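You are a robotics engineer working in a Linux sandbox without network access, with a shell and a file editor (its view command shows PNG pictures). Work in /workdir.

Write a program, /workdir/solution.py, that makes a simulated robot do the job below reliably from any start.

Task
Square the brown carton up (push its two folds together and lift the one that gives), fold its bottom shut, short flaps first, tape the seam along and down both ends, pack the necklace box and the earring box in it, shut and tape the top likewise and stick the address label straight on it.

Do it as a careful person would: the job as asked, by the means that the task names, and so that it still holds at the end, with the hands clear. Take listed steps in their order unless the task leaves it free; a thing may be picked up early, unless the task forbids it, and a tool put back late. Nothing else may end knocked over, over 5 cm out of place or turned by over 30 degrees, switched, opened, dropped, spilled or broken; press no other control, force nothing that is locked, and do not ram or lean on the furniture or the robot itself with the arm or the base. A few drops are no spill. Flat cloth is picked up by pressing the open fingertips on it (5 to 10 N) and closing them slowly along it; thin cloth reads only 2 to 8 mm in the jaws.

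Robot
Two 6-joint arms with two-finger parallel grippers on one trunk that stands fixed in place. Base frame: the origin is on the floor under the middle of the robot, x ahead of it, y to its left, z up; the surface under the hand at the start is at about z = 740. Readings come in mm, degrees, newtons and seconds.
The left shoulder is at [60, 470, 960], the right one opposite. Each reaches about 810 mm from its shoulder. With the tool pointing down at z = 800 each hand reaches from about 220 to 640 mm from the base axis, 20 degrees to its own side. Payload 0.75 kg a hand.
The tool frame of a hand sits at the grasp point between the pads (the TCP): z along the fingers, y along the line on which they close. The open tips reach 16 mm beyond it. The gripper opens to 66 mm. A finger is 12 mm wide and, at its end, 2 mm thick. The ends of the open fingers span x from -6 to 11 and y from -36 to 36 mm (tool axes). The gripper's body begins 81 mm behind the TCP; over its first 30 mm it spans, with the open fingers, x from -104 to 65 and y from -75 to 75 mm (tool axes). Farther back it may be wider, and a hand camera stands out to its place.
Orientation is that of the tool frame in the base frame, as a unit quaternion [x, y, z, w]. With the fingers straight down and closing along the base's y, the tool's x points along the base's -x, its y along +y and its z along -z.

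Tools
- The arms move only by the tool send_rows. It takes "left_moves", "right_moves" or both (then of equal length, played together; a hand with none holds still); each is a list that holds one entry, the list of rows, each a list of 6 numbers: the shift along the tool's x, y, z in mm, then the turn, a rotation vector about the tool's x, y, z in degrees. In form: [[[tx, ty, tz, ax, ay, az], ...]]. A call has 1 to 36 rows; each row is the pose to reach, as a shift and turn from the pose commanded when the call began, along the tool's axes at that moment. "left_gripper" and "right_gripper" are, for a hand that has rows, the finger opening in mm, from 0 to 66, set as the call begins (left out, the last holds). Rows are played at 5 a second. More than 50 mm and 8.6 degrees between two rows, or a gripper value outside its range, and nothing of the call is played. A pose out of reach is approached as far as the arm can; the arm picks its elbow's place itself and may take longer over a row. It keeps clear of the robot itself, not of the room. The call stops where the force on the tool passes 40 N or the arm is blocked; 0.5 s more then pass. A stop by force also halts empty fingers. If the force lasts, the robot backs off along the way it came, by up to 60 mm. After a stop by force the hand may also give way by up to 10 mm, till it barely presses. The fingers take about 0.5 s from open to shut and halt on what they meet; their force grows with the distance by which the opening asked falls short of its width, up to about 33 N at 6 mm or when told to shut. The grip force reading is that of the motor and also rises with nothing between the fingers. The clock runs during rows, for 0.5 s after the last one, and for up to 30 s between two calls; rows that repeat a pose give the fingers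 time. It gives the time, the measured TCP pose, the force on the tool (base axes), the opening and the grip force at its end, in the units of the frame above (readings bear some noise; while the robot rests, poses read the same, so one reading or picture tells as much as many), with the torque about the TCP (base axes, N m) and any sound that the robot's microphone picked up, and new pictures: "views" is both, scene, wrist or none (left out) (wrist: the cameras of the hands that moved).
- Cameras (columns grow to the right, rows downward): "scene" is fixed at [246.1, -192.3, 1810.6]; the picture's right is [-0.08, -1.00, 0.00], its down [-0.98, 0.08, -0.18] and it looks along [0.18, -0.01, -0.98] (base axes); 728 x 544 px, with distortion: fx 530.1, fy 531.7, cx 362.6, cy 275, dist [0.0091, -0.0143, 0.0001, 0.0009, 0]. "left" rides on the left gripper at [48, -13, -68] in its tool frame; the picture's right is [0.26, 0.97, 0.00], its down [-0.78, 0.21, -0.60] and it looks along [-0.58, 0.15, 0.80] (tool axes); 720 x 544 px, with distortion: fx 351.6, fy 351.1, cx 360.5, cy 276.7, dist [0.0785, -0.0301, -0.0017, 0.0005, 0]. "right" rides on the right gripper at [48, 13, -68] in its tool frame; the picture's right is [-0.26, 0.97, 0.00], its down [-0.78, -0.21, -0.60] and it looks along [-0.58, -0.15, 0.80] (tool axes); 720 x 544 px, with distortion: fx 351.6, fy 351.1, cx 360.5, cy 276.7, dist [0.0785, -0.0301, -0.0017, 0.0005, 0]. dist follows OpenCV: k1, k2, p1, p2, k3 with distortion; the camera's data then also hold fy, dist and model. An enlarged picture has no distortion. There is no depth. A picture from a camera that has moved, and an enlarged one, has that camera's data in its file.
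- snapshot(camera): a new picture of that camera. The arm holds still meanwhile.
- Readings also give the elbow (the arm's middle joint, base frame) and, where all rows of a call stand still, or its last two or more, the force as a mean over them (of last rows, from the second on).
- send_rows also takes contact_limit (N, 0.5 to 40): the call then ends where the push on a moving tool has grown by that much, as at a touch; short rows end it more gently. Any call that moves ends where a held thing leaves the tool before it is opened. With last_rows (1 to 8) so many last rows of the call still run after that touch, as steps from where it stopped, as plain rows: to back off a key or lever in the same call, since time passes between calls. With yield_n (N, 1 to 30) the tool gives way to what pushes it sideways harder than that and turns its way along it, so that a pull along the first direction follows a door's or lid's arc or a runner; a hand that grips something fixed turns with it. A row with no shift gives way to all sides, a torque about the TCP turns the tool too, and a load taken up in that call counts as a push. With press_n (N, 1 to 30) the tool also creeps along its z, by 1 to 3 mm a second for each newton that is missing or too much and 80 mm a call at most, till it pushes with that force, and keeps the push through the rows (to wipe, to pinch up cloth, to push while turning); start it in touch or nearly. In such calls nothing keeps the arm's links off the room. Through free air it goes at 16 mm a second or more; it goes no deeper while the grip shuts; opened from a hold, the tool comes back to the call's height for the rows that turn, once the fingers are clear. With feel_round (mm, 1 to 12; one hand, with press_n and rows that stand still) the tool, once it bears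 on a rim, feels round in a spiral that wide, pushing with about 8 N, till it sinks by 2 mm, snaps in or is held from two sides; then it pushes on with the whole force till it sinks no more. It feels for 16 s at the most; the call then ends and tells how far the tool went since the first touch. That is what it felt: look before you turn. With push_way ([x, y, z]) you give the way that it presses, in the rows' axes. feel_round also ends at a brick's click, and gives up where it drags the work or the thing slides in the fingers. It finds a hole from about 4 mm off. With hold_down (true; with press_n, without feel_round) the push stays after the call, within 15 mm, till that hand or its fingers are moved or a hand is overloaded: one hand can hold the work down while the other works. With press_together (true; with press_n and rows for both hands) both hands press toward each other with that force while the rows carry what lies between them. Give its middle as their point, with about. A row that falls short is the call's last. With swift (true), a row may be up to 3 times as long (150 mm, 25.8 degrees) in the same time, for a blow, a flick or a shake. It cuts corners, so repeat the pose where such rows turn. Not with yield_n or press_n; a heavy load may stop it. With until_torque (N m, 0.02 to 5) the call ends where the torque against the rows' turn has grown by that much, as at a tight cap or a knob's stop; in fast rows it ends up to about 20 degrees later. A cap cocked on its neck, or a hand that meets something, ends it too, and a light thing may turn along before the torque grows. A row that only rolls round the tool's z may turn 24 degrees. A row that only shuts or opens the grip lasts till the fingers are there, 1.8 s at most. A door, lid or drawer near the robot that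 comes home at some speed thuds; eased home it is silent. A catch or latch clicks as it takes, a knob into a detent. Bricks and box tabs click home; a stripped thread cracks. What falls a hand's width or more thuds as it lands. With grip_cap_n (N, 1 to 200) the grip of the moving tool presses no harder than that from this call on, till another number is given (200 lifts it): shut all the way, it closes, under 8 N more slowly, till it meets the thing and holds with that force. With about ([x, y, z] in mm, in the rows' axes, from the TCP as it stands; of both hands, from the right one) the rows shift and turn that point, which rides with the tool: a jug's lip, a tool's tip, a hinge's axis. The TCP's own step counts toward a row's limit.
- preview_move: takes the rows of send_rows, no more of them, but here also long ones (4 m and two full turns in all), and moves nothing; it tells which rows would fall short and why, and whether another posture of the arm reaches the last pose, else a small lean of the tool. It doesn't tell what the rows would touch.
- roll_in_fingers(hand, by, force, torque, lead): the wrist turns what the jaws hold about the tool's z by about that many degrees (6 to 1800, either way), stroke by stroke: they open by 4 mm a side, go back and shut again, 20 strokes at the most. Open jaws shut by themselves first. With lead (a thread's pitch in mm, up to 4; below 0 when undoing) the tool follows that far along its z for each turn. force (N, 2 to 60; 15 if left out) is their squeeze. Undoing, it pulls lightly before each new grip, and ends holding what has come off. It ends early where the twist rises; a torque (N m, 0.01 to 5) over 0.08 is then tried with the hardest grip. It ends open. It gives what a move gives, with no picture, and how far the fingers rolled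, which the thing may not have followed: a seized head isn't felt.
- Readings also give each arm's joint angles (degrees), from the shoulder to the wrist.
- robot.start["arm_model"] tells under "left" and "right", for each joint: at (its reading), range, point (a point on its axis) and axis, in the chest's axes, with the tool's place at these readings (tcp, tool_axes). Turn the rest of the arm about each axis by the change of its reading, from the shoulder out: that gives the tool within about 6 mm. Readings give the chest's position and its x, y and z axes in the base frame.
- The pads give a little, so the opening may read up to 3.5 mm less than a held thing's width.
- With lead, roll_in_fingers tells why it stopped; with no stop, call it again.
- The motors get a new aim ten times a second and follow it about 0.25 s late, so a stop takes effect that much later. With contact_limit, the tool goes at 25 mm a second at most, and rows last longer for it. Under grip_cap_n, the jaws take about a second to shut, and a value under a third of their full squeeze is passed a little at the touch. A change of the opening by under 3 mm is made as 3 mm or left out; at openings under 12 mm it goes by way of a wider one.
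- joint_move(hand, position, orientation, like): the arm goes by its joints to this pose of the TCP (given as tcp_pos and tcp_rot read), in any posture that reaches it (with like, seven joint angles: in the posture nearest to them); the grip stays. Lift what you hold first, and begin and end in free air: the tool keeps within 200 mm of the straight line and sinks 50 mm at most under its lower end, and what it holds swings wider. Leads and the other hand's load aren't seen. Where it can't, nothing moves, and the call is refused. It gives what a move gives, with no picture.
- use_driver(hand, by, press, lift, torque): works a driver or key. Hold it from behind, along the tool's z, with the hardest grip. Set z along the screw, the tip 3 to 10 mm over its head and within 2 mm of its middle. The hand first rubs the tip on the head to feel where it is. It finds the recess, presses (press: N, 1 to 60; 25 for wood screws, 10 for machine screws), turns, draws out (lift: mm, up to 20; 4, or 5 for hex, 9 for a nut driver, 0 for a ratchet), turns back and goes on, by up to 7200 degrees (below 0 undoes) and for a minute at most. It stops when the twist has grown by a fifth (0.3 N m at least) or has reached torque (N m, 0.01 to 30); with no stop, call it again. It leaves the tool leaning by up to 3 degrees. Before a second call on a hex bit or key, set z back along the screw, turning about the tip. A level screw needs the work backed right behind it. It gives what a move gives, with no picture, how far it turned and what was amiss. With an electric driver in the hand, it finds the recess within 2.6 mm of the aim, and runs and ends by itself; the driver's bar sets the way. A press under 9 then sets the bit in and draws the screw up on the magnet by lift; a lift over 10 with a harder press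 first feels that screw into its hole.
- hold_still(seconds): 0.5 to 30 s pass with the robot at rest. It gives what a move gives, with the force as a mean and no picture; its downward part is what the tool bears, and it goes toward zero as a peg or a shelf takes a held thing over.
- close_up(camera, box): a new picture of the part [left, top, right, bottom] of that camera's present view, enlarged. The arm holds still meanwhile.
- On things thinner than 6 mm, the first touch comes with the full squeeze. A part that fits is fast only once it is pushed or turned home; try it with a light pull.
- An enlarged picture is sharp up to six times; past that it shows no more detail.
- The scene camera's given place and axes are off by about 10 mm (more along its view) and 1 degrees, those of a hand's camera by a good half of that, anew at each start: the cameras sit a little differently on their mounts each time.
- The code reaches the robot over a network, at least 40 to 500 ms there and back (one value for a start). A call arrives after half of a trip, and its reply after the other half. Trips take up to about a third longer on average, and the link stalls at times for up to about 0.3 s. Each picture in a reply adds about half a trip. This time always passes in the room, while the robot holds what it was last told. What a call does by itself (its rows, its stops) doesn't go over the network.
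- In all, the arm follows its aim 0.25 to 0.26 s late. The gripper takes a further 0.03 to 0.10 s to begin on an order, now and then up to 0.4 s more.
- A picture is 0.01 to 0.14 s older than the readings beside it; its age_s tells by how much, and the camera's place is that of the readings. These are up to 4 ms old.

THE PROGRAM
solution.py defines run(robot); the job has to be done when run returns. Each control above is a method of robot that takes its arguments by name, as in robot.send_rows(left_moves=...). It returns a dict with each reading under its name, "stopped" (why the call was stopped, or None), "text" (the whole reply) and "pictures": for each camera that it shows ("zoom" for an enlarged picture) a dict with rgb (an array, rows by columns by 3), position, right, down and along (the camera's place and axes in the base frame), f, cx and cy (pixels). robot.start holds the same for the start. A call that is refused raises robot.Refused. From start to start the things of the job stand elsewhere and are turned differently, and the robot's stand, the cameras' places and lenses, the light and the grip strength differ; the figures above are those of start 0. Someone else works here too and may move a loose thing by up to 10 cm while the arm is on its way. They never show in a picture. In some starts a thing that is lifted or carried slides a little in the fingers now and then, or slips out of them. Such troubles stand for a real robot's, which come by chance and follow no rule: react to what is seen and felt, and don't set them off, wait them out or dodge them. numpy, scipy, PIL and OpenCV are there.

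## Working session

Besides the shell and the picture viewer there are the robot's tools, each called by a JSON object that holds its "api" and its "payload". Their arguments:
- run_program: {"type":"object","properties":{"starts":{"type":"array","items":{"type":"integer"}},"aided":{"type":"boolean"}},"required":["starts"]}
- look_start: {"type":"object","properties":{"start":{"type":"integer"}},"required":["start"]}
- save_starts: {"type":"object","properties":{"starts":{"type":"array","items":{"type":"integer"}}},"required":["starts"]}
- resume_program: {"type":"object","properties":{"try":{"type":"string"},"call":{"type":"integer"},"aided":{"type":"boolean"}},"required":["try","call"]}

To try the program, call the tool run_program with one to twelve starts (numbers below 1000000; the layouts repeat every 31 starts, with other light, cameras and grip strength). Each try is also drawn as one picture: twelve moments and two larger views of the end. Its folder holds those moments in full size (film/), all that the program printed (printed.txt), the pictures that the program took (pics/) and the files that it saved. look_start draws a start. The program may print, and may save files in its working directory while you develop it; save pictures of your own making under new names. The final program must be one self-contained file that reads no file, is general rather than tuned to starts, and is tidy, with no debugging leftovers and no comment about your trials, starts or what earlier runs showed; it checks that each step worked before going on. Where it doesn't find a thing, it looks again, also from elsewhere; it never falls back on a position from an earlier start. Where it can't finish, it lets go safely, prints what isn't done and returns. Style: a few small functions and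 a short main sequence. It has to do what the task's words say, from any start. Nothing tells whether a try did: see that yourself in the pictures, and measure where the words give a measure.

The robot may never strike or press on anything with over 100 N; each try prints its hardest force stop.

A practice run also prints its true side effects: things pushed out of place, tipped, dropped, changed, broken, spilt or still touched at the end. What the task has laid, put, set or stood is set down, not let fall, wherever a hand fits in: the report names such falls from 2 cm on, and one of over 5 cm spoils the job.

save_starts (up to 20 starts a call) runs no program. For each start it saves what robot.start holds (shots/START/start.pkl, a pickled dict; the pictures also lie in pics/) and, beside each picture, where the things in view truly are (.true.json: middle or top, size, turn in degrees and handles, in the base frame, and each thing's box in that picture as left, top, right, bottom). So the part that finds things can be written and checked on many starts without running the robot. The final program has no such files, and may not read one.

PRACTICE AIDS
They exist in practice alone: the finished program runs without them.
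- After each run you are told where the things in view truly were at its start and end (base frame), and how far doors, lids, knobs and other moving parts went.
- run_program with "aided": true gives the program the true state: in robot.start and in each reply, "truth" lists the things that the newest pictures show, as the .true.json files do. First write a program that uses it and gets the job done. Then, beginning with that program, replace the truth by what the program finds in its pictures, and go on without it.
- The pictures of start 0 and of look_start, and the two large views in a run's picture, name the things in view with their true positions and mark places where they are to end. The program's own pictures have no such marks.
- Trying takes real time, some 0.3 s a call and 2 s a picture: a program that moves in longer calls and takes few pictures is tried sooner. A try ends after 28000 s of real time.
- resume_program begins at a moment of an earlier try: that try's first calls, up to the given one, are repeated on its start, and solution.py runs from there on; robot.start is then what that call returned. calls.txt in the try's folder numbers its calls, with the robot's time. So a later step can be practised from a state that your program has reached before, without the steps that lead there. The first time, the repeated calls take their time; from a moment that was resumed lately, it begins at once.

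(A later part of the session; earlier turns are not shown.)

```bash
cd /workdir; sed -n 60,72p out/ps.txt; tail -12 out/dry2.txt | cut -c1-230; sed -n '/== 3/,$p' runs/089_start13/log.txt | cut -c1-170; grep -h "  F" runs/089_start{7,5,0}/log.txt | grep "carton\|tape g" | sed 's/^[0-9]* [0-9]*s *//; s/flaps .0, 0, 0, 0.\/.[-0, ]*.//; s/tilt [0-9]* //' | cut -c1-150
```

```text
21:02:55
  PID %CPU   RSS     TIME COMMAND
21:03:55
  PID %CPU   RSS     TIME COMMAND
24 sq [434. -80. -68.] b [395. -85. -50.] top [395. -40. -50.] t [410. -90. -86.] park staged 0 40s 
     low {'square_up.l': -7, 'move_by_flap.r': -5} hits {'square_up.l.fixed': 0}
27 sq [ 425. -141.  -83.] b [395. -85. -50.] top [395. -40. -50.] t [410. -90. -86.] park staged 1 42s 
     low {} hits {}
26 sq [ 448. -164.  -71.] b [395. -85. -50.] top [395. -40. -50.] t [410. -90. -86.]  staged 2 55s 
     low {'pick_item.l': -6} hits {'stick_label.l.carton': 0}
28 sq [ 465. -200.  -90.] b [395. -85. -50.] top [395. -40. -50.] t [410. -90. -86.] park staged 2 48s 
     low {} hits {'stick_label.l.carton': 0}
29 sq [ 465. -200.  -90.] b [395. -85. -50.] top [395. -40. -50.] t [410. -90. -86.] park staged 1 46s 
     low {} hits {'stick_label.l.carton': -2}
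30 sq [ 436. -195.  -80.] b [395. -85. -50.] top [395. -40. -50.] t [410. -90. -86.] park staged 1 32s 
     low {} hits {}
128 265s == 3 fold the bottom
128 265s STAND_UP
128 265s     plan move_by_flap r -2 (0,0,-20,-1)
133 284s   F16 engage<move_by_flap carton [ 423. -169.  -87.] q0.30 s2.2 rls err [-2.9 -1.3 -0.3] yaw 0.6 tilt 0 shear 92/90.6 flaps [0, 0, 0, 0]/[0, 0, 0, 1]
145 306s   F17 leave<move_by_flap carton [ 391. -276.  -88.] q0.34 s2.1 rls err [ 0.   1.1 -0.5] yaw -0.3 tilt 90 shear 92/89.0 flaps [0, 0, 0, 0]/[0, 0, 0, 1]
145 306s CARRY
145 306s     plan move_by_flap r 26 (0,-20,0,1)
149 312s   F18 engage<move_by_flap carton [ 391. -282.  -87.] q0.33 s1.5 rls err [-0.3 -4.8 -0.5] yaw 0.9 tilt 90 shear 92/89.0 flaps [0, 0, -3, 0]/[0, 0, 0, 1]
162 334s   F19 leave<move_by_flap carton [386. -88. -51.] q0.26 s2.7 rls err [-2.8 -0.1 -0.5] yaw -1.3 tilt 90 shear 92/None flaps [0, 0, 0, 0]/[0, -, 0, 0]
162 334s FOLD_SHORT_FLAPS
162 334s     plan fold_short_flaps l -1 (0,[55,70],-90)
162 334s     plan fold_short_flaps r -1 (0,[45,60],90)
167 348s   F20 engage<fold_short_flaps carton [387. -89. -49.] q0.39 s1.9 rls err [-2.1 -0.4 -0.5] yaw 0.6 tilt 90 shear 90/88.9 flaps [0, 0, 0, 0]/[0, 0, 0, 0]
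174 368s   F21 leave<fold_short_flaps carton [387. -93. -49.] q0.31 s2.8 rls err [-3.3 -1.9 -0.5] yaw 0.3 tilt 90 shear 90/None flaps [62, 0, 59, 3]/[60, -, 60, 0]
174 368s CRIMP 0
174 368s     plan crimp r 12 (20,10,-1)
178 375s   F22 engage<crimp carton [387. -93. -49.] q0.35 s1.9 rls err [-4.5 -1.2 -0.5] yaw -0.1 tilt 90 shear 90/89.0 flaps [62, 0, 62, 3]/[60, 0, 60, 0]
187 403s   F23 leave<crimp carton [ 392. -103.  -49.] q0.30 s2.8 rls err [-3.8 -2.3 -0.5] yaw -0.1 tilt 90 shear 90/None flaps [106, 0, 59, 3]/[97, 0, 60, 0]
187 403s CRIMP 2
187 403s     plan crimp r 12 (-20,10,1)
191 411s   F24 engage<crimp carton [ 393. -103.  -49.] q0.35 s1.7 rls err [-4.2 -1.7 -0.5] yaw 0.2 tilt 90 shear 90/88.1 flaps [106, 0, 59, 3]/[97, 0, 60, 0]
200 440s   F25 leave<crimp carton [392. -98. -46.] q0.26 s2.9 rls err [-1.8 -3.3 -0.5] yaw 0.8 tilt 90 shear 90/None flaps [100, 0, 97, 3]/[96, -, 97, 0]
200 440s == 4 tape the far half of the bottom
200 440s SHUT_LONG_FLAPS
200 440s     plan shut_long_flaps l 12 (40,[35,45],180)
200 440s     plan seam_plan l 13 (0,45,180)
200 440s     plan shut_long_flaps r 11 (40,[35,45],180)
205 458s   F26 engage<shut_long_flaps carton [391. -96. -47.] q0.26 s1.8 rls err [-4.8 -0.8 -0.5] yaw 0.4 tilt 90 shear 90/87.4 flaps [106, 0, 97, 3]/[96, 0, 97, 0]
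207 468s     plan seam_plan l 13 (0,45,180)
214 482s   F27 engage<shut_long_flaps carton [389. -95. -47.] q0.23 s1.7 rls err [-3.8  1.3 -0.5] yaw 0.4 tilt 90 shear 90/88.1 flaps [96, 42, 99, 90]/[96, 40, 96, 90]
221 499s   F28 leave<shut_long_flaps carton [388. -95. -47.] q0.17 s2.2 rls err [-3.5  2.7 -1. ] yaw -0.3 tilt 90 shear 90/88.2 flaps [93, 92, 90, 87]/[96, 90, 96, 91]
221 499s GRIP_GUN
221 499s     plan grip_gun r 29 ()
224 506s   F29 engage<grip_gun tape g [ 534. -556.   -6.] q0.41 s1.7 rs err [-6.1  0.6  1.2]
236 536s   seat [10.3  0.  14.6] turn 3.9 q0.38 s1.2 err in gun [ 6.2  5.4 -0.7] truth 123.0 86 [939.0, 1272.0]
238 536s   F31 tape_far_half carton [391. -98. -47.] q0.27 s0.6 ls err [-0.1 -1.9 -1.5] yaw 0.0 tilt 90 shear 90/88.3 flaps [93, 92, 90, 92]/[96, 90, 96, 91]
239 546s     roll (102, 64.25) rips 3 e [ 1.6 -1.9 -9.2]
241 554s     roll (120.5, 46) rips 0 e [-8.4 -2.1  4.8]
244 562s     roll (120.5, 46) rips 0 e [-10.6  -1.4   5.9]
251 582s   F32 leave<tape_far_half carton [388. -91. -46.] q0.22 s1.9 rls err [-4.2 -0.8 -0.5] yaw -0.0 tilt 90 shear 90/None flaps [93, 92, 90, 92]/[96, 90, 96, 90]
251 582s == 5 tape the near half of the bottom
251 582s     plan steady_plan l 5 (0,25,-50,55,-90)
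255 592s   F33 engage<tape_near_half carton [389. -90. -46.] q0.06 s1.1 rls err [-3.9  1.3 -0.5] yaw 0.3 tilt 90 shear 90/88.3 flaps [93, 92, 90, 92]/[96, 90, 96, 90]
F3 search<survey tape g [ 416. -464.   17.] q0.39 s1.3 ls no truth
F9 search<survey carton [ 412. -136.  -89.] q0.19 s2.4 rls err [-4.8 -1.5 -0.2] yaw 0.4 shear 4/None 
F10 engage<grip_gun tape g [ 415. -463.   15.] q0.32 s2.3 rls err [-9.   1.9 -1.4]
F11 leave<release_gun tape g [ 614. -569.    2.] q0.45 s1.5 ls no truth
F14 engage<drag_flat carton [ 411. -136.  -89.] q0.22 s1.2 rls err [-5.8 -1.4  2.3] yaw 0.1 shear 4/2.0 
F15 leave<drag_flat carton [ 463. -213.  -90.] q0.20 s2.3 rls err [-3.3  0.1 -0.2] yaw -1.1 shear 2/None 
F16 engage<square_up carton [ 460. -214.  -90.] q0.26 s2.0 rls err [-7.6 -1.  -0.1] yaw -0.8 shear 2/2.0 
F17 leave<square_up carton [ 465. -145.  -90.] q0.18 s2.8 rls err [-4.2 -2.8 -0. ] yaw -0.0 shear 92/None 
F18 engage<move_by_flap carton [ 465. -145.  -90.] q0.20 s2.3 rls err [-4.5 -3.  -0.3] yaw -0.0 shear 92/90.7 , 1]
F19 leave<move_by_flap carton [ 438. -282.  -89.] q0.36 s2.1 rls err [-5.  -3.5 -0.5] yaw -1.0 shear 92/89.0 flaps [0, 0, 0, 3]/[0, 1, 1, 1]
F20 engage<move_by_flap carton [ 440. -279.  -88.] q0.37 s1.1 rls err [-3.6 -0.8 -0.5] yaw 0.0 shear 88/89.0 flaps [0, 0, 0, 3]/[0, 1, 1, 1]
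F21 leave<move_by_flap carton [437. -82. -49.] q0.34 s2.7 rls err [-1.5 -2.8 -0.5] yaw -1.1 shear 90/None flaps [0, 0, 0, 3]/[0, -, 1, 1]
F22 engage<fold_short_flaps carton [436. -82. -49.] q0.34 s1.8 rls err [-2.5 -2.4 -0.5] yaw -0.8 shear 90/88.1 flaps [0, 0, 0, 3]/[0, 1, 1, 1]
F23 leave<fold_short_flaps carton [433. -76. -48.] q0.33 s2.8 rls err [-4.   0.1 -0.5] yaw -0.6 shear 90/None flaps [47, 0, 65, 3]/[50, -, -, 1]
F24 engage<fold_short_flaps carton [433. -76. -47.] q0.36 s1.5 rls err [-5.9  1.4 -0.5] yaw -0.3 shear 90/87.6 flaps [47, 0, 65, 3]/[50, 1, 59, 1]
F25 leave<fold_short_flaps carton [435. -77. -49.] q0.33 s2.8 rls err [-1.4 -2.2 -0.5] yaw -1.5 shear 90/None flaps [62, 0, 62, 3]/[58, -, -, 1]
F26 engage<crimp carton [432. -78. -50.] q0.34 s1.7 rls err [-5.7 -2.  -0.5] yaw -2.8 shear 90/87.6 flaps [59, 0, 65, 3]/[58, 1, 62, 1]
F27 leave<crimp carton [435. -81. -49.] q0.32 s2.9 rls err [-4.4 -0.4 -0.5] yaw 0.2 shear 90/None flaps [91, 0, 68, 3]/[92, -, -, 1]
F28 engage<crimp carton [436. -81. -49.] q0.30 s1.6 rls err [-5.2  1.7 -0.5] yaw -0.2 shear 90/87.5 flaps [91, 0, 68, 3]/[92, 1, 62, 1]
F3 search<survey tape g [ 544. -517.    5.] q0.46 s2.0 ls no truth
F9 search<survey carton [ 475. -186.   -6.] q0.28 s2.4 rls err [ 2.6 -0.3 -0.2] yaw 0.4 shear 2/None 
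F10 engage<grip_gun tape g [ 544. -518.    6.] q0.42 s2.8 rls err [ 0.6 -0.4  0.7]
F11 leave<release_gun tape g [ 497. -620.    3.] q0.45 s2.0 ls no truth
F14 engage<drag_flat carton [ 474. -186.   -5.] q0.32 s0.9 rls err [ 1.4 -0.8 -0.3] yaw 0.9 shear 2/2.0 
F15 leave<drag_flat carton [ 474. -259.  -79.] q0.22 s2.4 rls err [-0.9 -0.8 -0.2] yaw 0.3 shear 2/None 
F16 engage<square_up carton [ 475. -258.  -79.] q0.21 s2.0 rls err [ 1.   0.9 -0.1] yaw 0.4 shear 2/2.0 
F17 leave<square_up carton [ 463. -195.  -79.] q0.20 s2.6 rls err [-0.7 -2.  -0. ] yaw 0.4 shear 92/None 
F18 engage<move_by_flap carton [ 462. -193.  -79.] q0.28 s2.1 rls err [-1.1  0.2 -0.2] yaw 0.4 shear 90/90.9 
F19 leave<move_by_flap carton [ 391. -283.  -80.] q0.31 s2.2 rls err [ 3.3 -1.6 -0.5] yaw -0.8 shear 92/89.0 flaps [0, 0, -3, 0]/[0, 1, 0, 0]
F20 engage<move_by_flap carton [ 390. -282.  -78.] q0.31 s1.6 rls err [ 2.9 -1.5 -0.5] yaw 1.0 shear 90/89.0 flaps [0, 0, -3, 0]/[0, 1, 0, 0]
F21 leave<move_by_flap carton [386. -87. -50.] q0.24 s2.7 rls err [-0.7 -4.1 -0.5] yaw -1.8 shear 92/None 
F22 engage<fold_short_flaps carton [386. -82. -48.] q0.27 s1.8 rls err [-0.1  2.1 -0.5] yaw -0.2 shear 92/88.6 flaps [0, 0, 0, -3]/[0, 1, 0, 0]
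F23 leave<fold_short_flaps carton [385. -86. -49.] q0.28 s2.9 rls err [-2.3 -3.  -0.5] yaw -1.4 shear 92/None flaps [62, 0, 62, 0]/[60, -, 61, 0]
F24 engage<crimp carton [385. -86. -48.] q0.31 s2.2 rls err [-1.  -2.8 -0.5] yaw 0.0 shear 92/89.9 flaps [62, 0, 59, 0]/[60, 1, 61, 0]
F25 leave<crimp carton [392. -94. -51.] q0.22 s2.9 rls err [-0.3 -4.5 -0.5] yaw -1.6 shear 92/None flaps [103, 0, 59, 3]/[96, -, 61, 0]
F26 engage<crimp carton [387. -97. -52.] q0.29 s1.3 rls err [-5.3 -5.3 -0.5] yaw -2.5 shear 92/88.4 flaps [97, -3, 59, 0]/[96, 1, 61, 0]
F3 search<survey tape g [ 426. -495.   -7.] q0.41 s1.7 ls no truth
F9 search<survey carton [ 380. -234.  -82.] q0.22 s2.2 rls err [-5.2 -4.1 -0.2] yaw -0.6 shear 2/None 
F10 engage<grip_gun tape g [ 427. -495.   -7.] q0.41 s2.5 rls err [-7.9 -3.8  1.2]
F11 leave<release_gun tape g [ 488. -676.    2.] q0.47 s1.8 ls no truth
F16 engage<drag_flat carton [ 380. -234.  -82.] q0.26 s1.5 rls err [-5.7 -4.3 -0.3] yaw -0.6 shear 2/2.0 
F17 leave<drag_flat carton [ 427. -259.  -86.] q0.21 s2.2 rls err [-4.3 -5.  -0.2] yaw -0.4 shear 2/None 
F18 engage<drag_flat carton [ 427. -259.  -86.] q0.27 s1.6 rls err [-6.  -4.8 -0.1] yaw -0.4 shear 2/2.0 
F19 leave<drag_flat carton [ 465. -280.  -90.] q0.22 s2.2 rls err [-4.6 -5.4 -0.2] yaw -0.6 shear 2/None 
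F20 engage<square_up carton [ 465. -280.  -90.] q0.27 s2.0 rls err [-5.9 -5.1 -0.1] yaw -0.6 shear 2/2.0 
F21 leave<square_up carton [ 464. -215.  -90.] q0.17 s2.4 rls err [-5.6 -5.2 -0.2] yaw -1.3 shear 92/None 
F22 engage<move_by_flap carton [ 464. -214.  -90.] q0.28 s2.1 rls err [-4.7 -4.2 -0.2] yaw -0.8 shear 90/90.9 ]
F23 leave<move_by_flap carton [ 388. -281.  -88.] q0.40 s2.0 rls err [-4.6 -4.3 -0.5] yaw -0.8 shear 90/89.2 , 0, 1]
F24 engage<move_by_flap carton [ 390. -282.  -87.] q0.39 s1.2 rls err [-2.8 -5.3 -0.5] yaw -0.1 shear 90/89.2 , 0, 1]
F25 leave<move_by_flap carton [392. -87. -50.] q0.34 s2.5 rls err [-2.4 -4.1 -0.5] yaw -0.6 shear 90/None 
F26 engage<fold_short_flaps carton [392. -87. -49.] q0.35 s1.9 rls err [-1.8 -4.  -0.5] yaw -0.3 shear 90/88.9 , 0, 0]
F27 leave<fold_short_flaps carton [392. -86. -49.] q0.30 s2.5 rls err [-2.7 -3.9 -0.5] yaw -1.3 shear 90/None flaps [62, 0, 62, 0]/[60, -, 61, 0]
F28 engage<crimp carton [392. -88. -49.] q0.31 s1.6 rls err [-1.8 -4.9 -0.5] yaw -1.0 shear 90/88.9 flaps [62, 0, 62, 0]/[60, 1, 61, 0]
```

```bash
cd /workdir && wc -l src/*.py && cat mkr
```

```text
    28 src/dv_hooks.py
   102 src/dv_run.py
    20 src/dv_survey.py
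   193 src/s1_geometry.py
   198 src/s2_robot.py
   205 src/s3_room.py
   132 src/s4_calib.py
   206 src/s5_vision.py
   166 src/s6_things.py
   147 src/s7_senses.py
   464 src/s8_a_carton.py
   222 src/s8_b_tape.py
    71 src/s9_main.py
  2154 total
#!/bin/sh
# ./mkr [RUN CALL] ; env LAST, RECOVER
cd /workdir; R=None; [ -n "$1" ] && R="('$1', $2)"
(cat src/s[0-9]_*.py src/dv_hooks.py src/dv_run.py; echo "RESUME = $R; LAST = ${LAST:-len(STEPS)}; RECOVER = ${RECOVER:-0}"; [ -n "$EXTRA" ] && cat src/dv_$EXTRA.py) > solution.py; python3 -m py_compile solution.py
```

```bash
cd /workdir && cat src/s1_geometry.py src/s2_robot.py
```

```text
"""Square a flat carton, tape its bottom, pack two boxes, tape its top and label it.

Lengths are in mm, angles in degrees, forces in newtons. A pose is (position, rotation matrix) in the base frame.
"""
import copy
import itertools

import cv2
import numpy as np
from scipy.optimize import least_squares
from scipy.spatial.transform import Rotation

X, Y, Z = np.eye(3)
TABLE = 740


class Trouble(Exception):
    """A step can't go on as planned."""


class NoWay(Trouble):
    """An arm can't reach a pose, or not without touching something."""


class Dropped(Trouble):
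    """What a hand held has left its fingers."""


class Lost(Trouble):
    """A thing isn't where or how it was expected."""


# ---------------------------------------------------------------- geometry

def sin(deg):
    return np.sin(np.radians(deg))


def cos(deg):
    return np.cos(np.radians(deg))


def wrap(deg, period=360):
    return (deg + period / 2) % period - period / 2


def norm(v):
    return np.linalg.norm(v)


def unit(v):
    return np.asarray(v, float) / norm(v)


def heading(v):
    return np.degrees(np.arctan2(v[1], v[0]))


def cross(a, b):
    return np.array([a[1] * b[2] - a[2] * b[1], a[2] * b[0] - a[0] * b[2], a[0] * b[1] - a[1] * b[0]])


def rx(deg):
    c, s = cos(deg), sin(deg)
    return np.array([[1, 0, 0], [0, c, -s], [0, s, c]])


def ry(deg):
    c, s = cos(deg), sin(deg)
    return np.array([[c, 0, s], [0, 1, 0], [-s, 0, c]])


def rz(deg):
    c, s = cos(deg), sin(deg)
    return np.array([[c, -s, 0], [s, c, 0], [0, 0, 1]])


def frame(z, y):
    """Axes with this z, and a y as near to the given one as can be."""
    z = unit(z)
    y = unit(y - z * np.dot(y, z))
    return np.column_stack([cross(y, z), y, z])


def angle_between(A, B):
    return np.degrees(np.arccos(np.clip((np.sum(A * B) - 1) / 2, -1, 1)))


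def turn_between(A, B):
    return Rotation.from_matrix(A.T @ B).as_rotvec()


def between(a, b, t):
    return a[0] + (b[0] - a[0]) * t, a[1] @ Rotation.from_rotvec(turn_between(a[1], b[1]) * t).as_matrix()


def shifted(pose, by):
    return pose[0] + by, pose[1]


def wrench(force, lever):
    return np.r_[force, cross(lever, force) / 1000]


DOWN = frame(-Z, Y)


def aimed(bearing, dip, roll=0):
    """A tool that points along the bearing and dips. Without roll it closes level and its motor is on top."""
    return rz(bearing) @ ry(dip - 90) @ DOWN @ rz(roll)


def tip_at(point, R, force=np.zeros(3), side=0):
    """Pose that puts the fingertips' end at the point, with the load of a force that acts on them there."""
    lever = R @ [4, side, 16]
    return point - lever, R, wrench(force, lever)


# ---------------------------------------------------------------- the arms' kinematics

SIDE = {'left': 1, 'right': -1}
UPPER_ARM, FOREARM, HAND = 305.9, 300.0, 199.8
LOWEST, HIGHEST = np.array([[-175., -104, 2, -175, -105, -175], [175, 70, 178, 175, 126, 175]])
FLANGE = ry(90)


def other(hand):
    return 'left' if hand == 'right' else 'right'


def shoulder(hand):
    return np.array([60., 470 * SIDE[hand], 960])


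def chain(hand, q):
    """The tool's pose, the joints' axes and a point on each."""
    s, base = SIDE[hand], shoulder(hand)
    turret = rz(-s * q[0])
    elbow = base + turret @ ry(q[1] - 78.75)[:, 0] * UPPER_ARM
    fore = turret @ ry(q[1] + q[2] - 90)
    wrist = elbow + fore[:, 0] * FOREARM
    fork = fore @ rx(-s * q[3])
    R = fork @ ry(q[4]) @ rx(-s * q[5]) @ FLANGE
    axes = np.array([-s * Z, turret[:, 1], turret[:, 1], -s * fore[:, 0], fork[:, 1], -s * R[:, 2]])
    return wrist + R[:, 2] * HAND, R, axes, np.array([base, base, elbow, wrist, wrist, wrist])


def forward(hand, q):
    return chain(hand, q)[:2]


def postures(hand, p, R):
    """The joint angles that reach a pose, with the wrist bent either way."""
    s = SIDE[hand]
    w = p - R[:, 2] * HAND - shoulder(hand)
    d = norm(w)
    if not 20 < d < UPPER_ARM + FOREARM - .5:
        return []
    bearing, rise = heading(w), np.degrees(np.arcsin(w[2] / d))
    upper = rise + np.degrees(np.arccos((UPPER_ARM ** 2 + d * d - FOREARM ** 2) / (2 * UPPER_ARM * d)))
    fore = rise - np.degrees(np.arccos((FOREARM ** 2 + d * d - UPPER_ARM ** 2) / (2 * FOREARM * d)))
    M = (rz(bearing) @ ry(-fore)).T @ R @ FLANGE.T
    a, b, c = heading([-M[2, 0], M[1, 0]]), np.degrees(np.arccos(np.clip(M[0, 0], -1, 1))), heading([M[0, 2], M[0, 1]])
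    arm = [-s * bearing, 78.75 - upper, 11.25 + upper - fore]
    return [np.array(arm + [wrap(-s * (a + k)), sign * b, wrap(-s * (c + k))]) for k, sign in ((0, 1), (180, -1))]


def inverse(hand, pose, near):
    return min(postures(hand, *pose[:2]), key=lambda q: np.abs(q - near).sum(), default=None)


def joint_margin(q):
    return -99 if q is None else min((q - LOWEST).min(), (HIGHEST - q).min(), q[2] - 12)


SAG = np.array([0, -.22, -.11, -.67, -.66, 0])
GIVE = np.array([.18, .18, .2, .75, .75, 2.3])
FRICTION, LOAD_FRICTION = np.array([[.17, .49, .12, .14, .17, .15], [0, .09, .09, 0, 0, 0]])


def joint_lag(hand, q, way, load):
    """How far the soft joints must be told beyond q, given the way they last moved and the load on the tool."""
    p, R, axes, points = chain(hand, q)
    _, _, elbow, wrist = points[:4]
    masses = ((.8, (points[0] + elbow) / 2, 2), (.3, elbow * .7 + wrist * .3, 3), (.4, elbow * .2 + wrist * .8, 4),
              (.15, wrist + R[:, 2] * 50, 5), (.55, p - R @ [10, 0, 105], 6))
    own = np.zeros(6)
    for mass, place, count in masses:
        own[:count] += mass * .00981 * (np.cross(place - points, -Z) * axes).sum(1)[:count]
    extra = np.cross(axes, p - points) @ load[:3] / 1000 + axes @ load[3:]
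    return SAG * own - GIVE * extra + way * (FRICTION + LOAD_FRICTION * np.abs(own + extra))


# ---------------------------------------------------------------- moving and looking

class Arm:
    """An arm in true poses: its readings and commands are corrected for joint offsets, sag and friction."""

    def __init__(self, hand):
        self.hand, self.command = hand, None
        self.offsets, self.mount, self.bias, self.way, self.load = np.zeros((5, 6))
        self.held, self.busy = None, False

    def read(self, reply):
        hand = self.hand
        self.told = np.array(reply[hand + '_tcp_pos']), Rotation.from_quat(reply[hand + '_tcp_rot']).as_matrix()
        coarse = np.delete(np.array(reply[hand + '_joint angles'], float), 2)
        fine = inverse(hand, self.told, coarse)
        self.q = (fine if fine is not None and np.abs(fine - coarse).max() < 1 else coarse) + self.offsets
        self.opening = reply[hand + '_opening']

    @property
    def pose(self):
        return forward(self.hand, self.q)

    @property
    def aim(self):
        return forward(self.hand, self.goal)

    def cargo(self):
        """What it holds, as boxes in the tool's frame."""
        return self.held.boxes() if self.held else []

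    def order(self, q, load=np.zeros(6)):
        """Make q the goal and give the pose to command for it."""
        self.way = np.clip(self.way + (q - self.goal) / .15, -1, 1)
        self.goal, self.load = q, load
        if self.held:
            load = load + wrench(-Z * self.held.weight, self.aim[1] @ self.held.at(*self.held.middle))
        return forward(self.hand, q - self.offsets + joint_lag(self.hand, q, self.way, load) + self.bias)


class Bot:
    """Both arms, the cameras and the microphone."""

    def __init__(self, robot):
        self.robot, self.sounds, self.scene_error, self.whole_views = robot, [], np.zeros(6), {}
        self.arms = {hand: Arm(hand) for hand in SIDE}
        self.left, self.right = self.arms.values()
        for arm in self.arms.values():
            arm.read(robot.start)

    def call(self, control, **arguments):
        try:
            reply = getattr(self.robot, control)(**arguments)
        except self.robot.Refused as refusal:
            raise NoWay(f'{control} was refused: {refusal}') from None
        if 'left_tcp_pos' in reply:
            for arm in self.arms.values():
                arm.read(reply)
        self.sounds += (reply.get('heard') or '').replace(',', ' ').split()
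        return reply

    def jump(self, hand, q=None):
        """Go to q by the joints, or stay. Afterwards the commanded pose is known."""
        arm = self.arms[hand]
        arm.goal, arm.bias = arm.q, np.zeros(6)
        q = arm.q if q is None else q
        p, R = arm.command = arm.order(q)
        try:
            self.call('joint_move', hand=hand, position=p.tolist(), like=np.insert(q - arm.offsets, 2, 0).tolist(),
                      orientation=Rotation.from_matrix(R).as_quat().tolist())
        except NoWay:
            arm.goal, arm.command = arm.q, arm.told

    def play(self, commands, grips=None):
        """Send commanded poses, a list for each hand that moves, in rows that the robot accepts."""
        rows = {hand: [self.arms[hand].command] for hand in commands}
        for step in zip(*commands.values()):
            pairs = [(row[-1], pose) for row, pose in zip(rows.values(), step)]
            parts = 1 + int(max(max(norm(a[0] - b[0]) / 48, angle_between(a[1], b[1]) / 8.2) for a, b in pairs))
            for row, (a, b) in zip(rows.values(), pairs):
                row += [between(a, b, (k + 1) / parts) for k in range(parts)]
        for first in range(1, max(map(len, rows.values())), 36):
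            arguments = {hand + '_gripper': opening for hand, opening in (grips or {}).items()}
            for hand, row in rows.items():
                (p0, R0), poses = self.arms[hand].command, row[first:first + 36]
                arguments[hand + '_moves'] = [[[*R0.T @ (p - p0), *np.degrees(turn_between(R0, R))] for p, R in poses]]
            try:
                stop = self.call('send_rows', **arguments)['stopped']
            except NoWay as refusal:
                stop = str(refusal)
            if stop:
                for hand in SIDE:
                    self.jump(hand)
                raise (Dropped if 'left the tool' in stop else Trouble)(stop.split(';')[0])
            for hand, row in rows.items():
                self.arms[hand].command = row[first:first + 36][-1]

    def follow(self, paths, speed=20, turn=5):
        """Move straight through poses, at so many mm and degrees a row. A pose's third part is its expected load."""
        last = {hand: (*self.arms[hand].aim, self.arms[hand].load, self.arms[hand].goal) for hand in paths}
        steps = {hand: [] for hand in paths}
        for stage in zip(*paths.values()):
            pairs = [(last[hand], (*pose, np.zeros(6))[:3]) for hand, pose in zip(paths, stage)]
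            parts = max(max(norm(a[0] - b[0]) / speed, angle_between(a[1], b[1]) / turn, norm(a[2] - b[2]) / 2)
                        for a, b in pairs)
            for hand, (a, b) in zip(paths, pairs):
                q = a[3]
                for t in np.linspace(0, 1, int(parts) + 2)[1:]:
                    q = inverse(hand, between(a, b, t), q)
                    if q is None or (q < LOWEST).any() or (q > HIGHEST).any():
                        raise NoWay(f'the {hand} hand does not reach {b[0].round()}')
                    steps[hand].append((q, a[2] + (b[2] - a[2]) * t))
                last[hand] = (*b, q)
        self.play({hand: [self.arms[hand].order(*step) for step in way] for hand, way in steps.items()})

    def go(self, hand, *poses, **pace):
        self.follow({hand: poses}, **pace)

    def swing(self, goals, grips=None):
        """Move each hand's joints evenly to its goal."""
        rows = 1
        for hand, q in goals.items():
            poses = [forward(hand, step) for step in np.linspace(self.arms[hand].goal, q, 13)]
            rows = max(rows, *(12 * max(norm(a[0] - b[0]) / 34, angle_between(a[1], b[1]) / 6.5)
                               for a, b in zip(poses, poses[1:])))
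        ways = {hand: [*np.linspace(self.arms[hand].goal, q, int(rows) + 2)[1:], q] for hand, q in goals.items()}
        self.play({hand: [self.arms[hand].order(q) for q in way] for hand, way in ways.items()}, grips)

    def grip(self, hand, opening):
        self.play({hand: [self.arms[hand].command] * 2}, {hand: opening})

    def wait(self, seconds):
        self.call('hold_still', seconds=seconds)

    def settle(self, hand, within=1.2):
        """In free air, take out what the joints still lack of their goal."""
        arm = self.arms[hand]
        for _ in range(3):
            miss = arm.goal - arm.q
            if norm(arm.aim[0] - arm.pose[0]) < within and np.abs(miss).max() < .6:
                return
            large = np.abs(miss) > .06
            arm.bias = arm.bias + np.where(large & (miss * arm.way > 0), miss * .9, 0)
            arm.way = np.where(large, np.sign(miss), arm.way)
            self.play({hand: [arm.order(arm.goal, arm.load)] * 2})

    def view(self, camera='scene', box=None):
        if box is None:
            picture = self.call('snapshot', camera=camera)['pictures'][camera]
        else:
            picture = self.call('close_up', camera=camera, box=[int(v) for v in box])['pictures']['zoom']
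        arm = self.arms.get(camera)
        view = View(picture, camera, arm and arm.q - arm.offsets)
        view.eye = view.corrected(*((arm.offsets, arm.mount) if arm else (None, self.scene_error)))
        view.arms = {hand: (arm.q, arm.opening) for hand, arm in self.arms.items()}
        if box is None:
            self.whole_views[camera] = view
        return view


class View:
    """A picture, freed of distortion, and its camera. The eye is the camera's true place and axes."""

    def __init__(self, picture, camera, q):
        self.camera, self.q = camera, q
        self.K = np.array([[picture['f'], 0, picture['cx']], [0, picture.get('fy', picture['f']), picture['cy']], Z])
        self.rgb = cv2.undistort(picture['rgb'], self.K, np.array(picture.get('dist', np.zeros(5)), float))
        self.size = np.array(self.rgb.shape[1::-1])
        axes = Rotation.from_matrix(np.column_stack([picture[k] for k in ('right', 'down', 'along')])).as_matrix()
        self.eye = self.told = np.array(picture['position'], float), axes

    def corrected(self, offsets, mount):
        place, axes = self.told
        if self.q is None:
            return place + mount[:3], Rotation.from_rotvec(np.radians(mount[3:])).as_matrix() @ axes
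        (p0, R0), (p1, R1) = forward(self.camera, self.q), forward(self.camera, self.q + offsets)
        return p1 + R1 @ (R0.T @ (place - p0) + mount[:3]), R1 @ rx(mount[3]) @ ry(mount[4]) @ R0.T @ axes

    def pixels(self, points, eye=None):
        place, axes = eye or self.eye
        seen = (np.asarray(points, float) - place) @ axes @ self.K.T
        return np.clip(seen[..., :2] / np.maximum(seen[..., 2:], 1e-3), -1e4, 1e4)

    def rays(self, pixels, eye=None):
        return np.column_stack([pixels, np.ones(len(pixels))]) @ np.linalg.inv(self.K).T @ (eye or self.eye)[1].T

    def on_plane(self, pixels, point, normal=Z, eye=None):
        place, rays = (eye or self.eye)[0], self.rays(pixels, eye)
        return place + rays * ((point - place) @ normal / (rays @ normal))[:, None]

    def sample(self, points, image=None):
        """The picture, or a map of its size, at a grid of points in the room."""
        return cv2.remap(self.rgb if image is None else image, self.pixels(points).astype(np.float32), None, cv2.INTER_LINEAR)

    def box_round(self, points):
        uv = self.pixels(points)
        return np.r_[np.clip(uv.min(0), 0, self.size - 40), np.clip(uv.max(0), 40, self.size)]
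```

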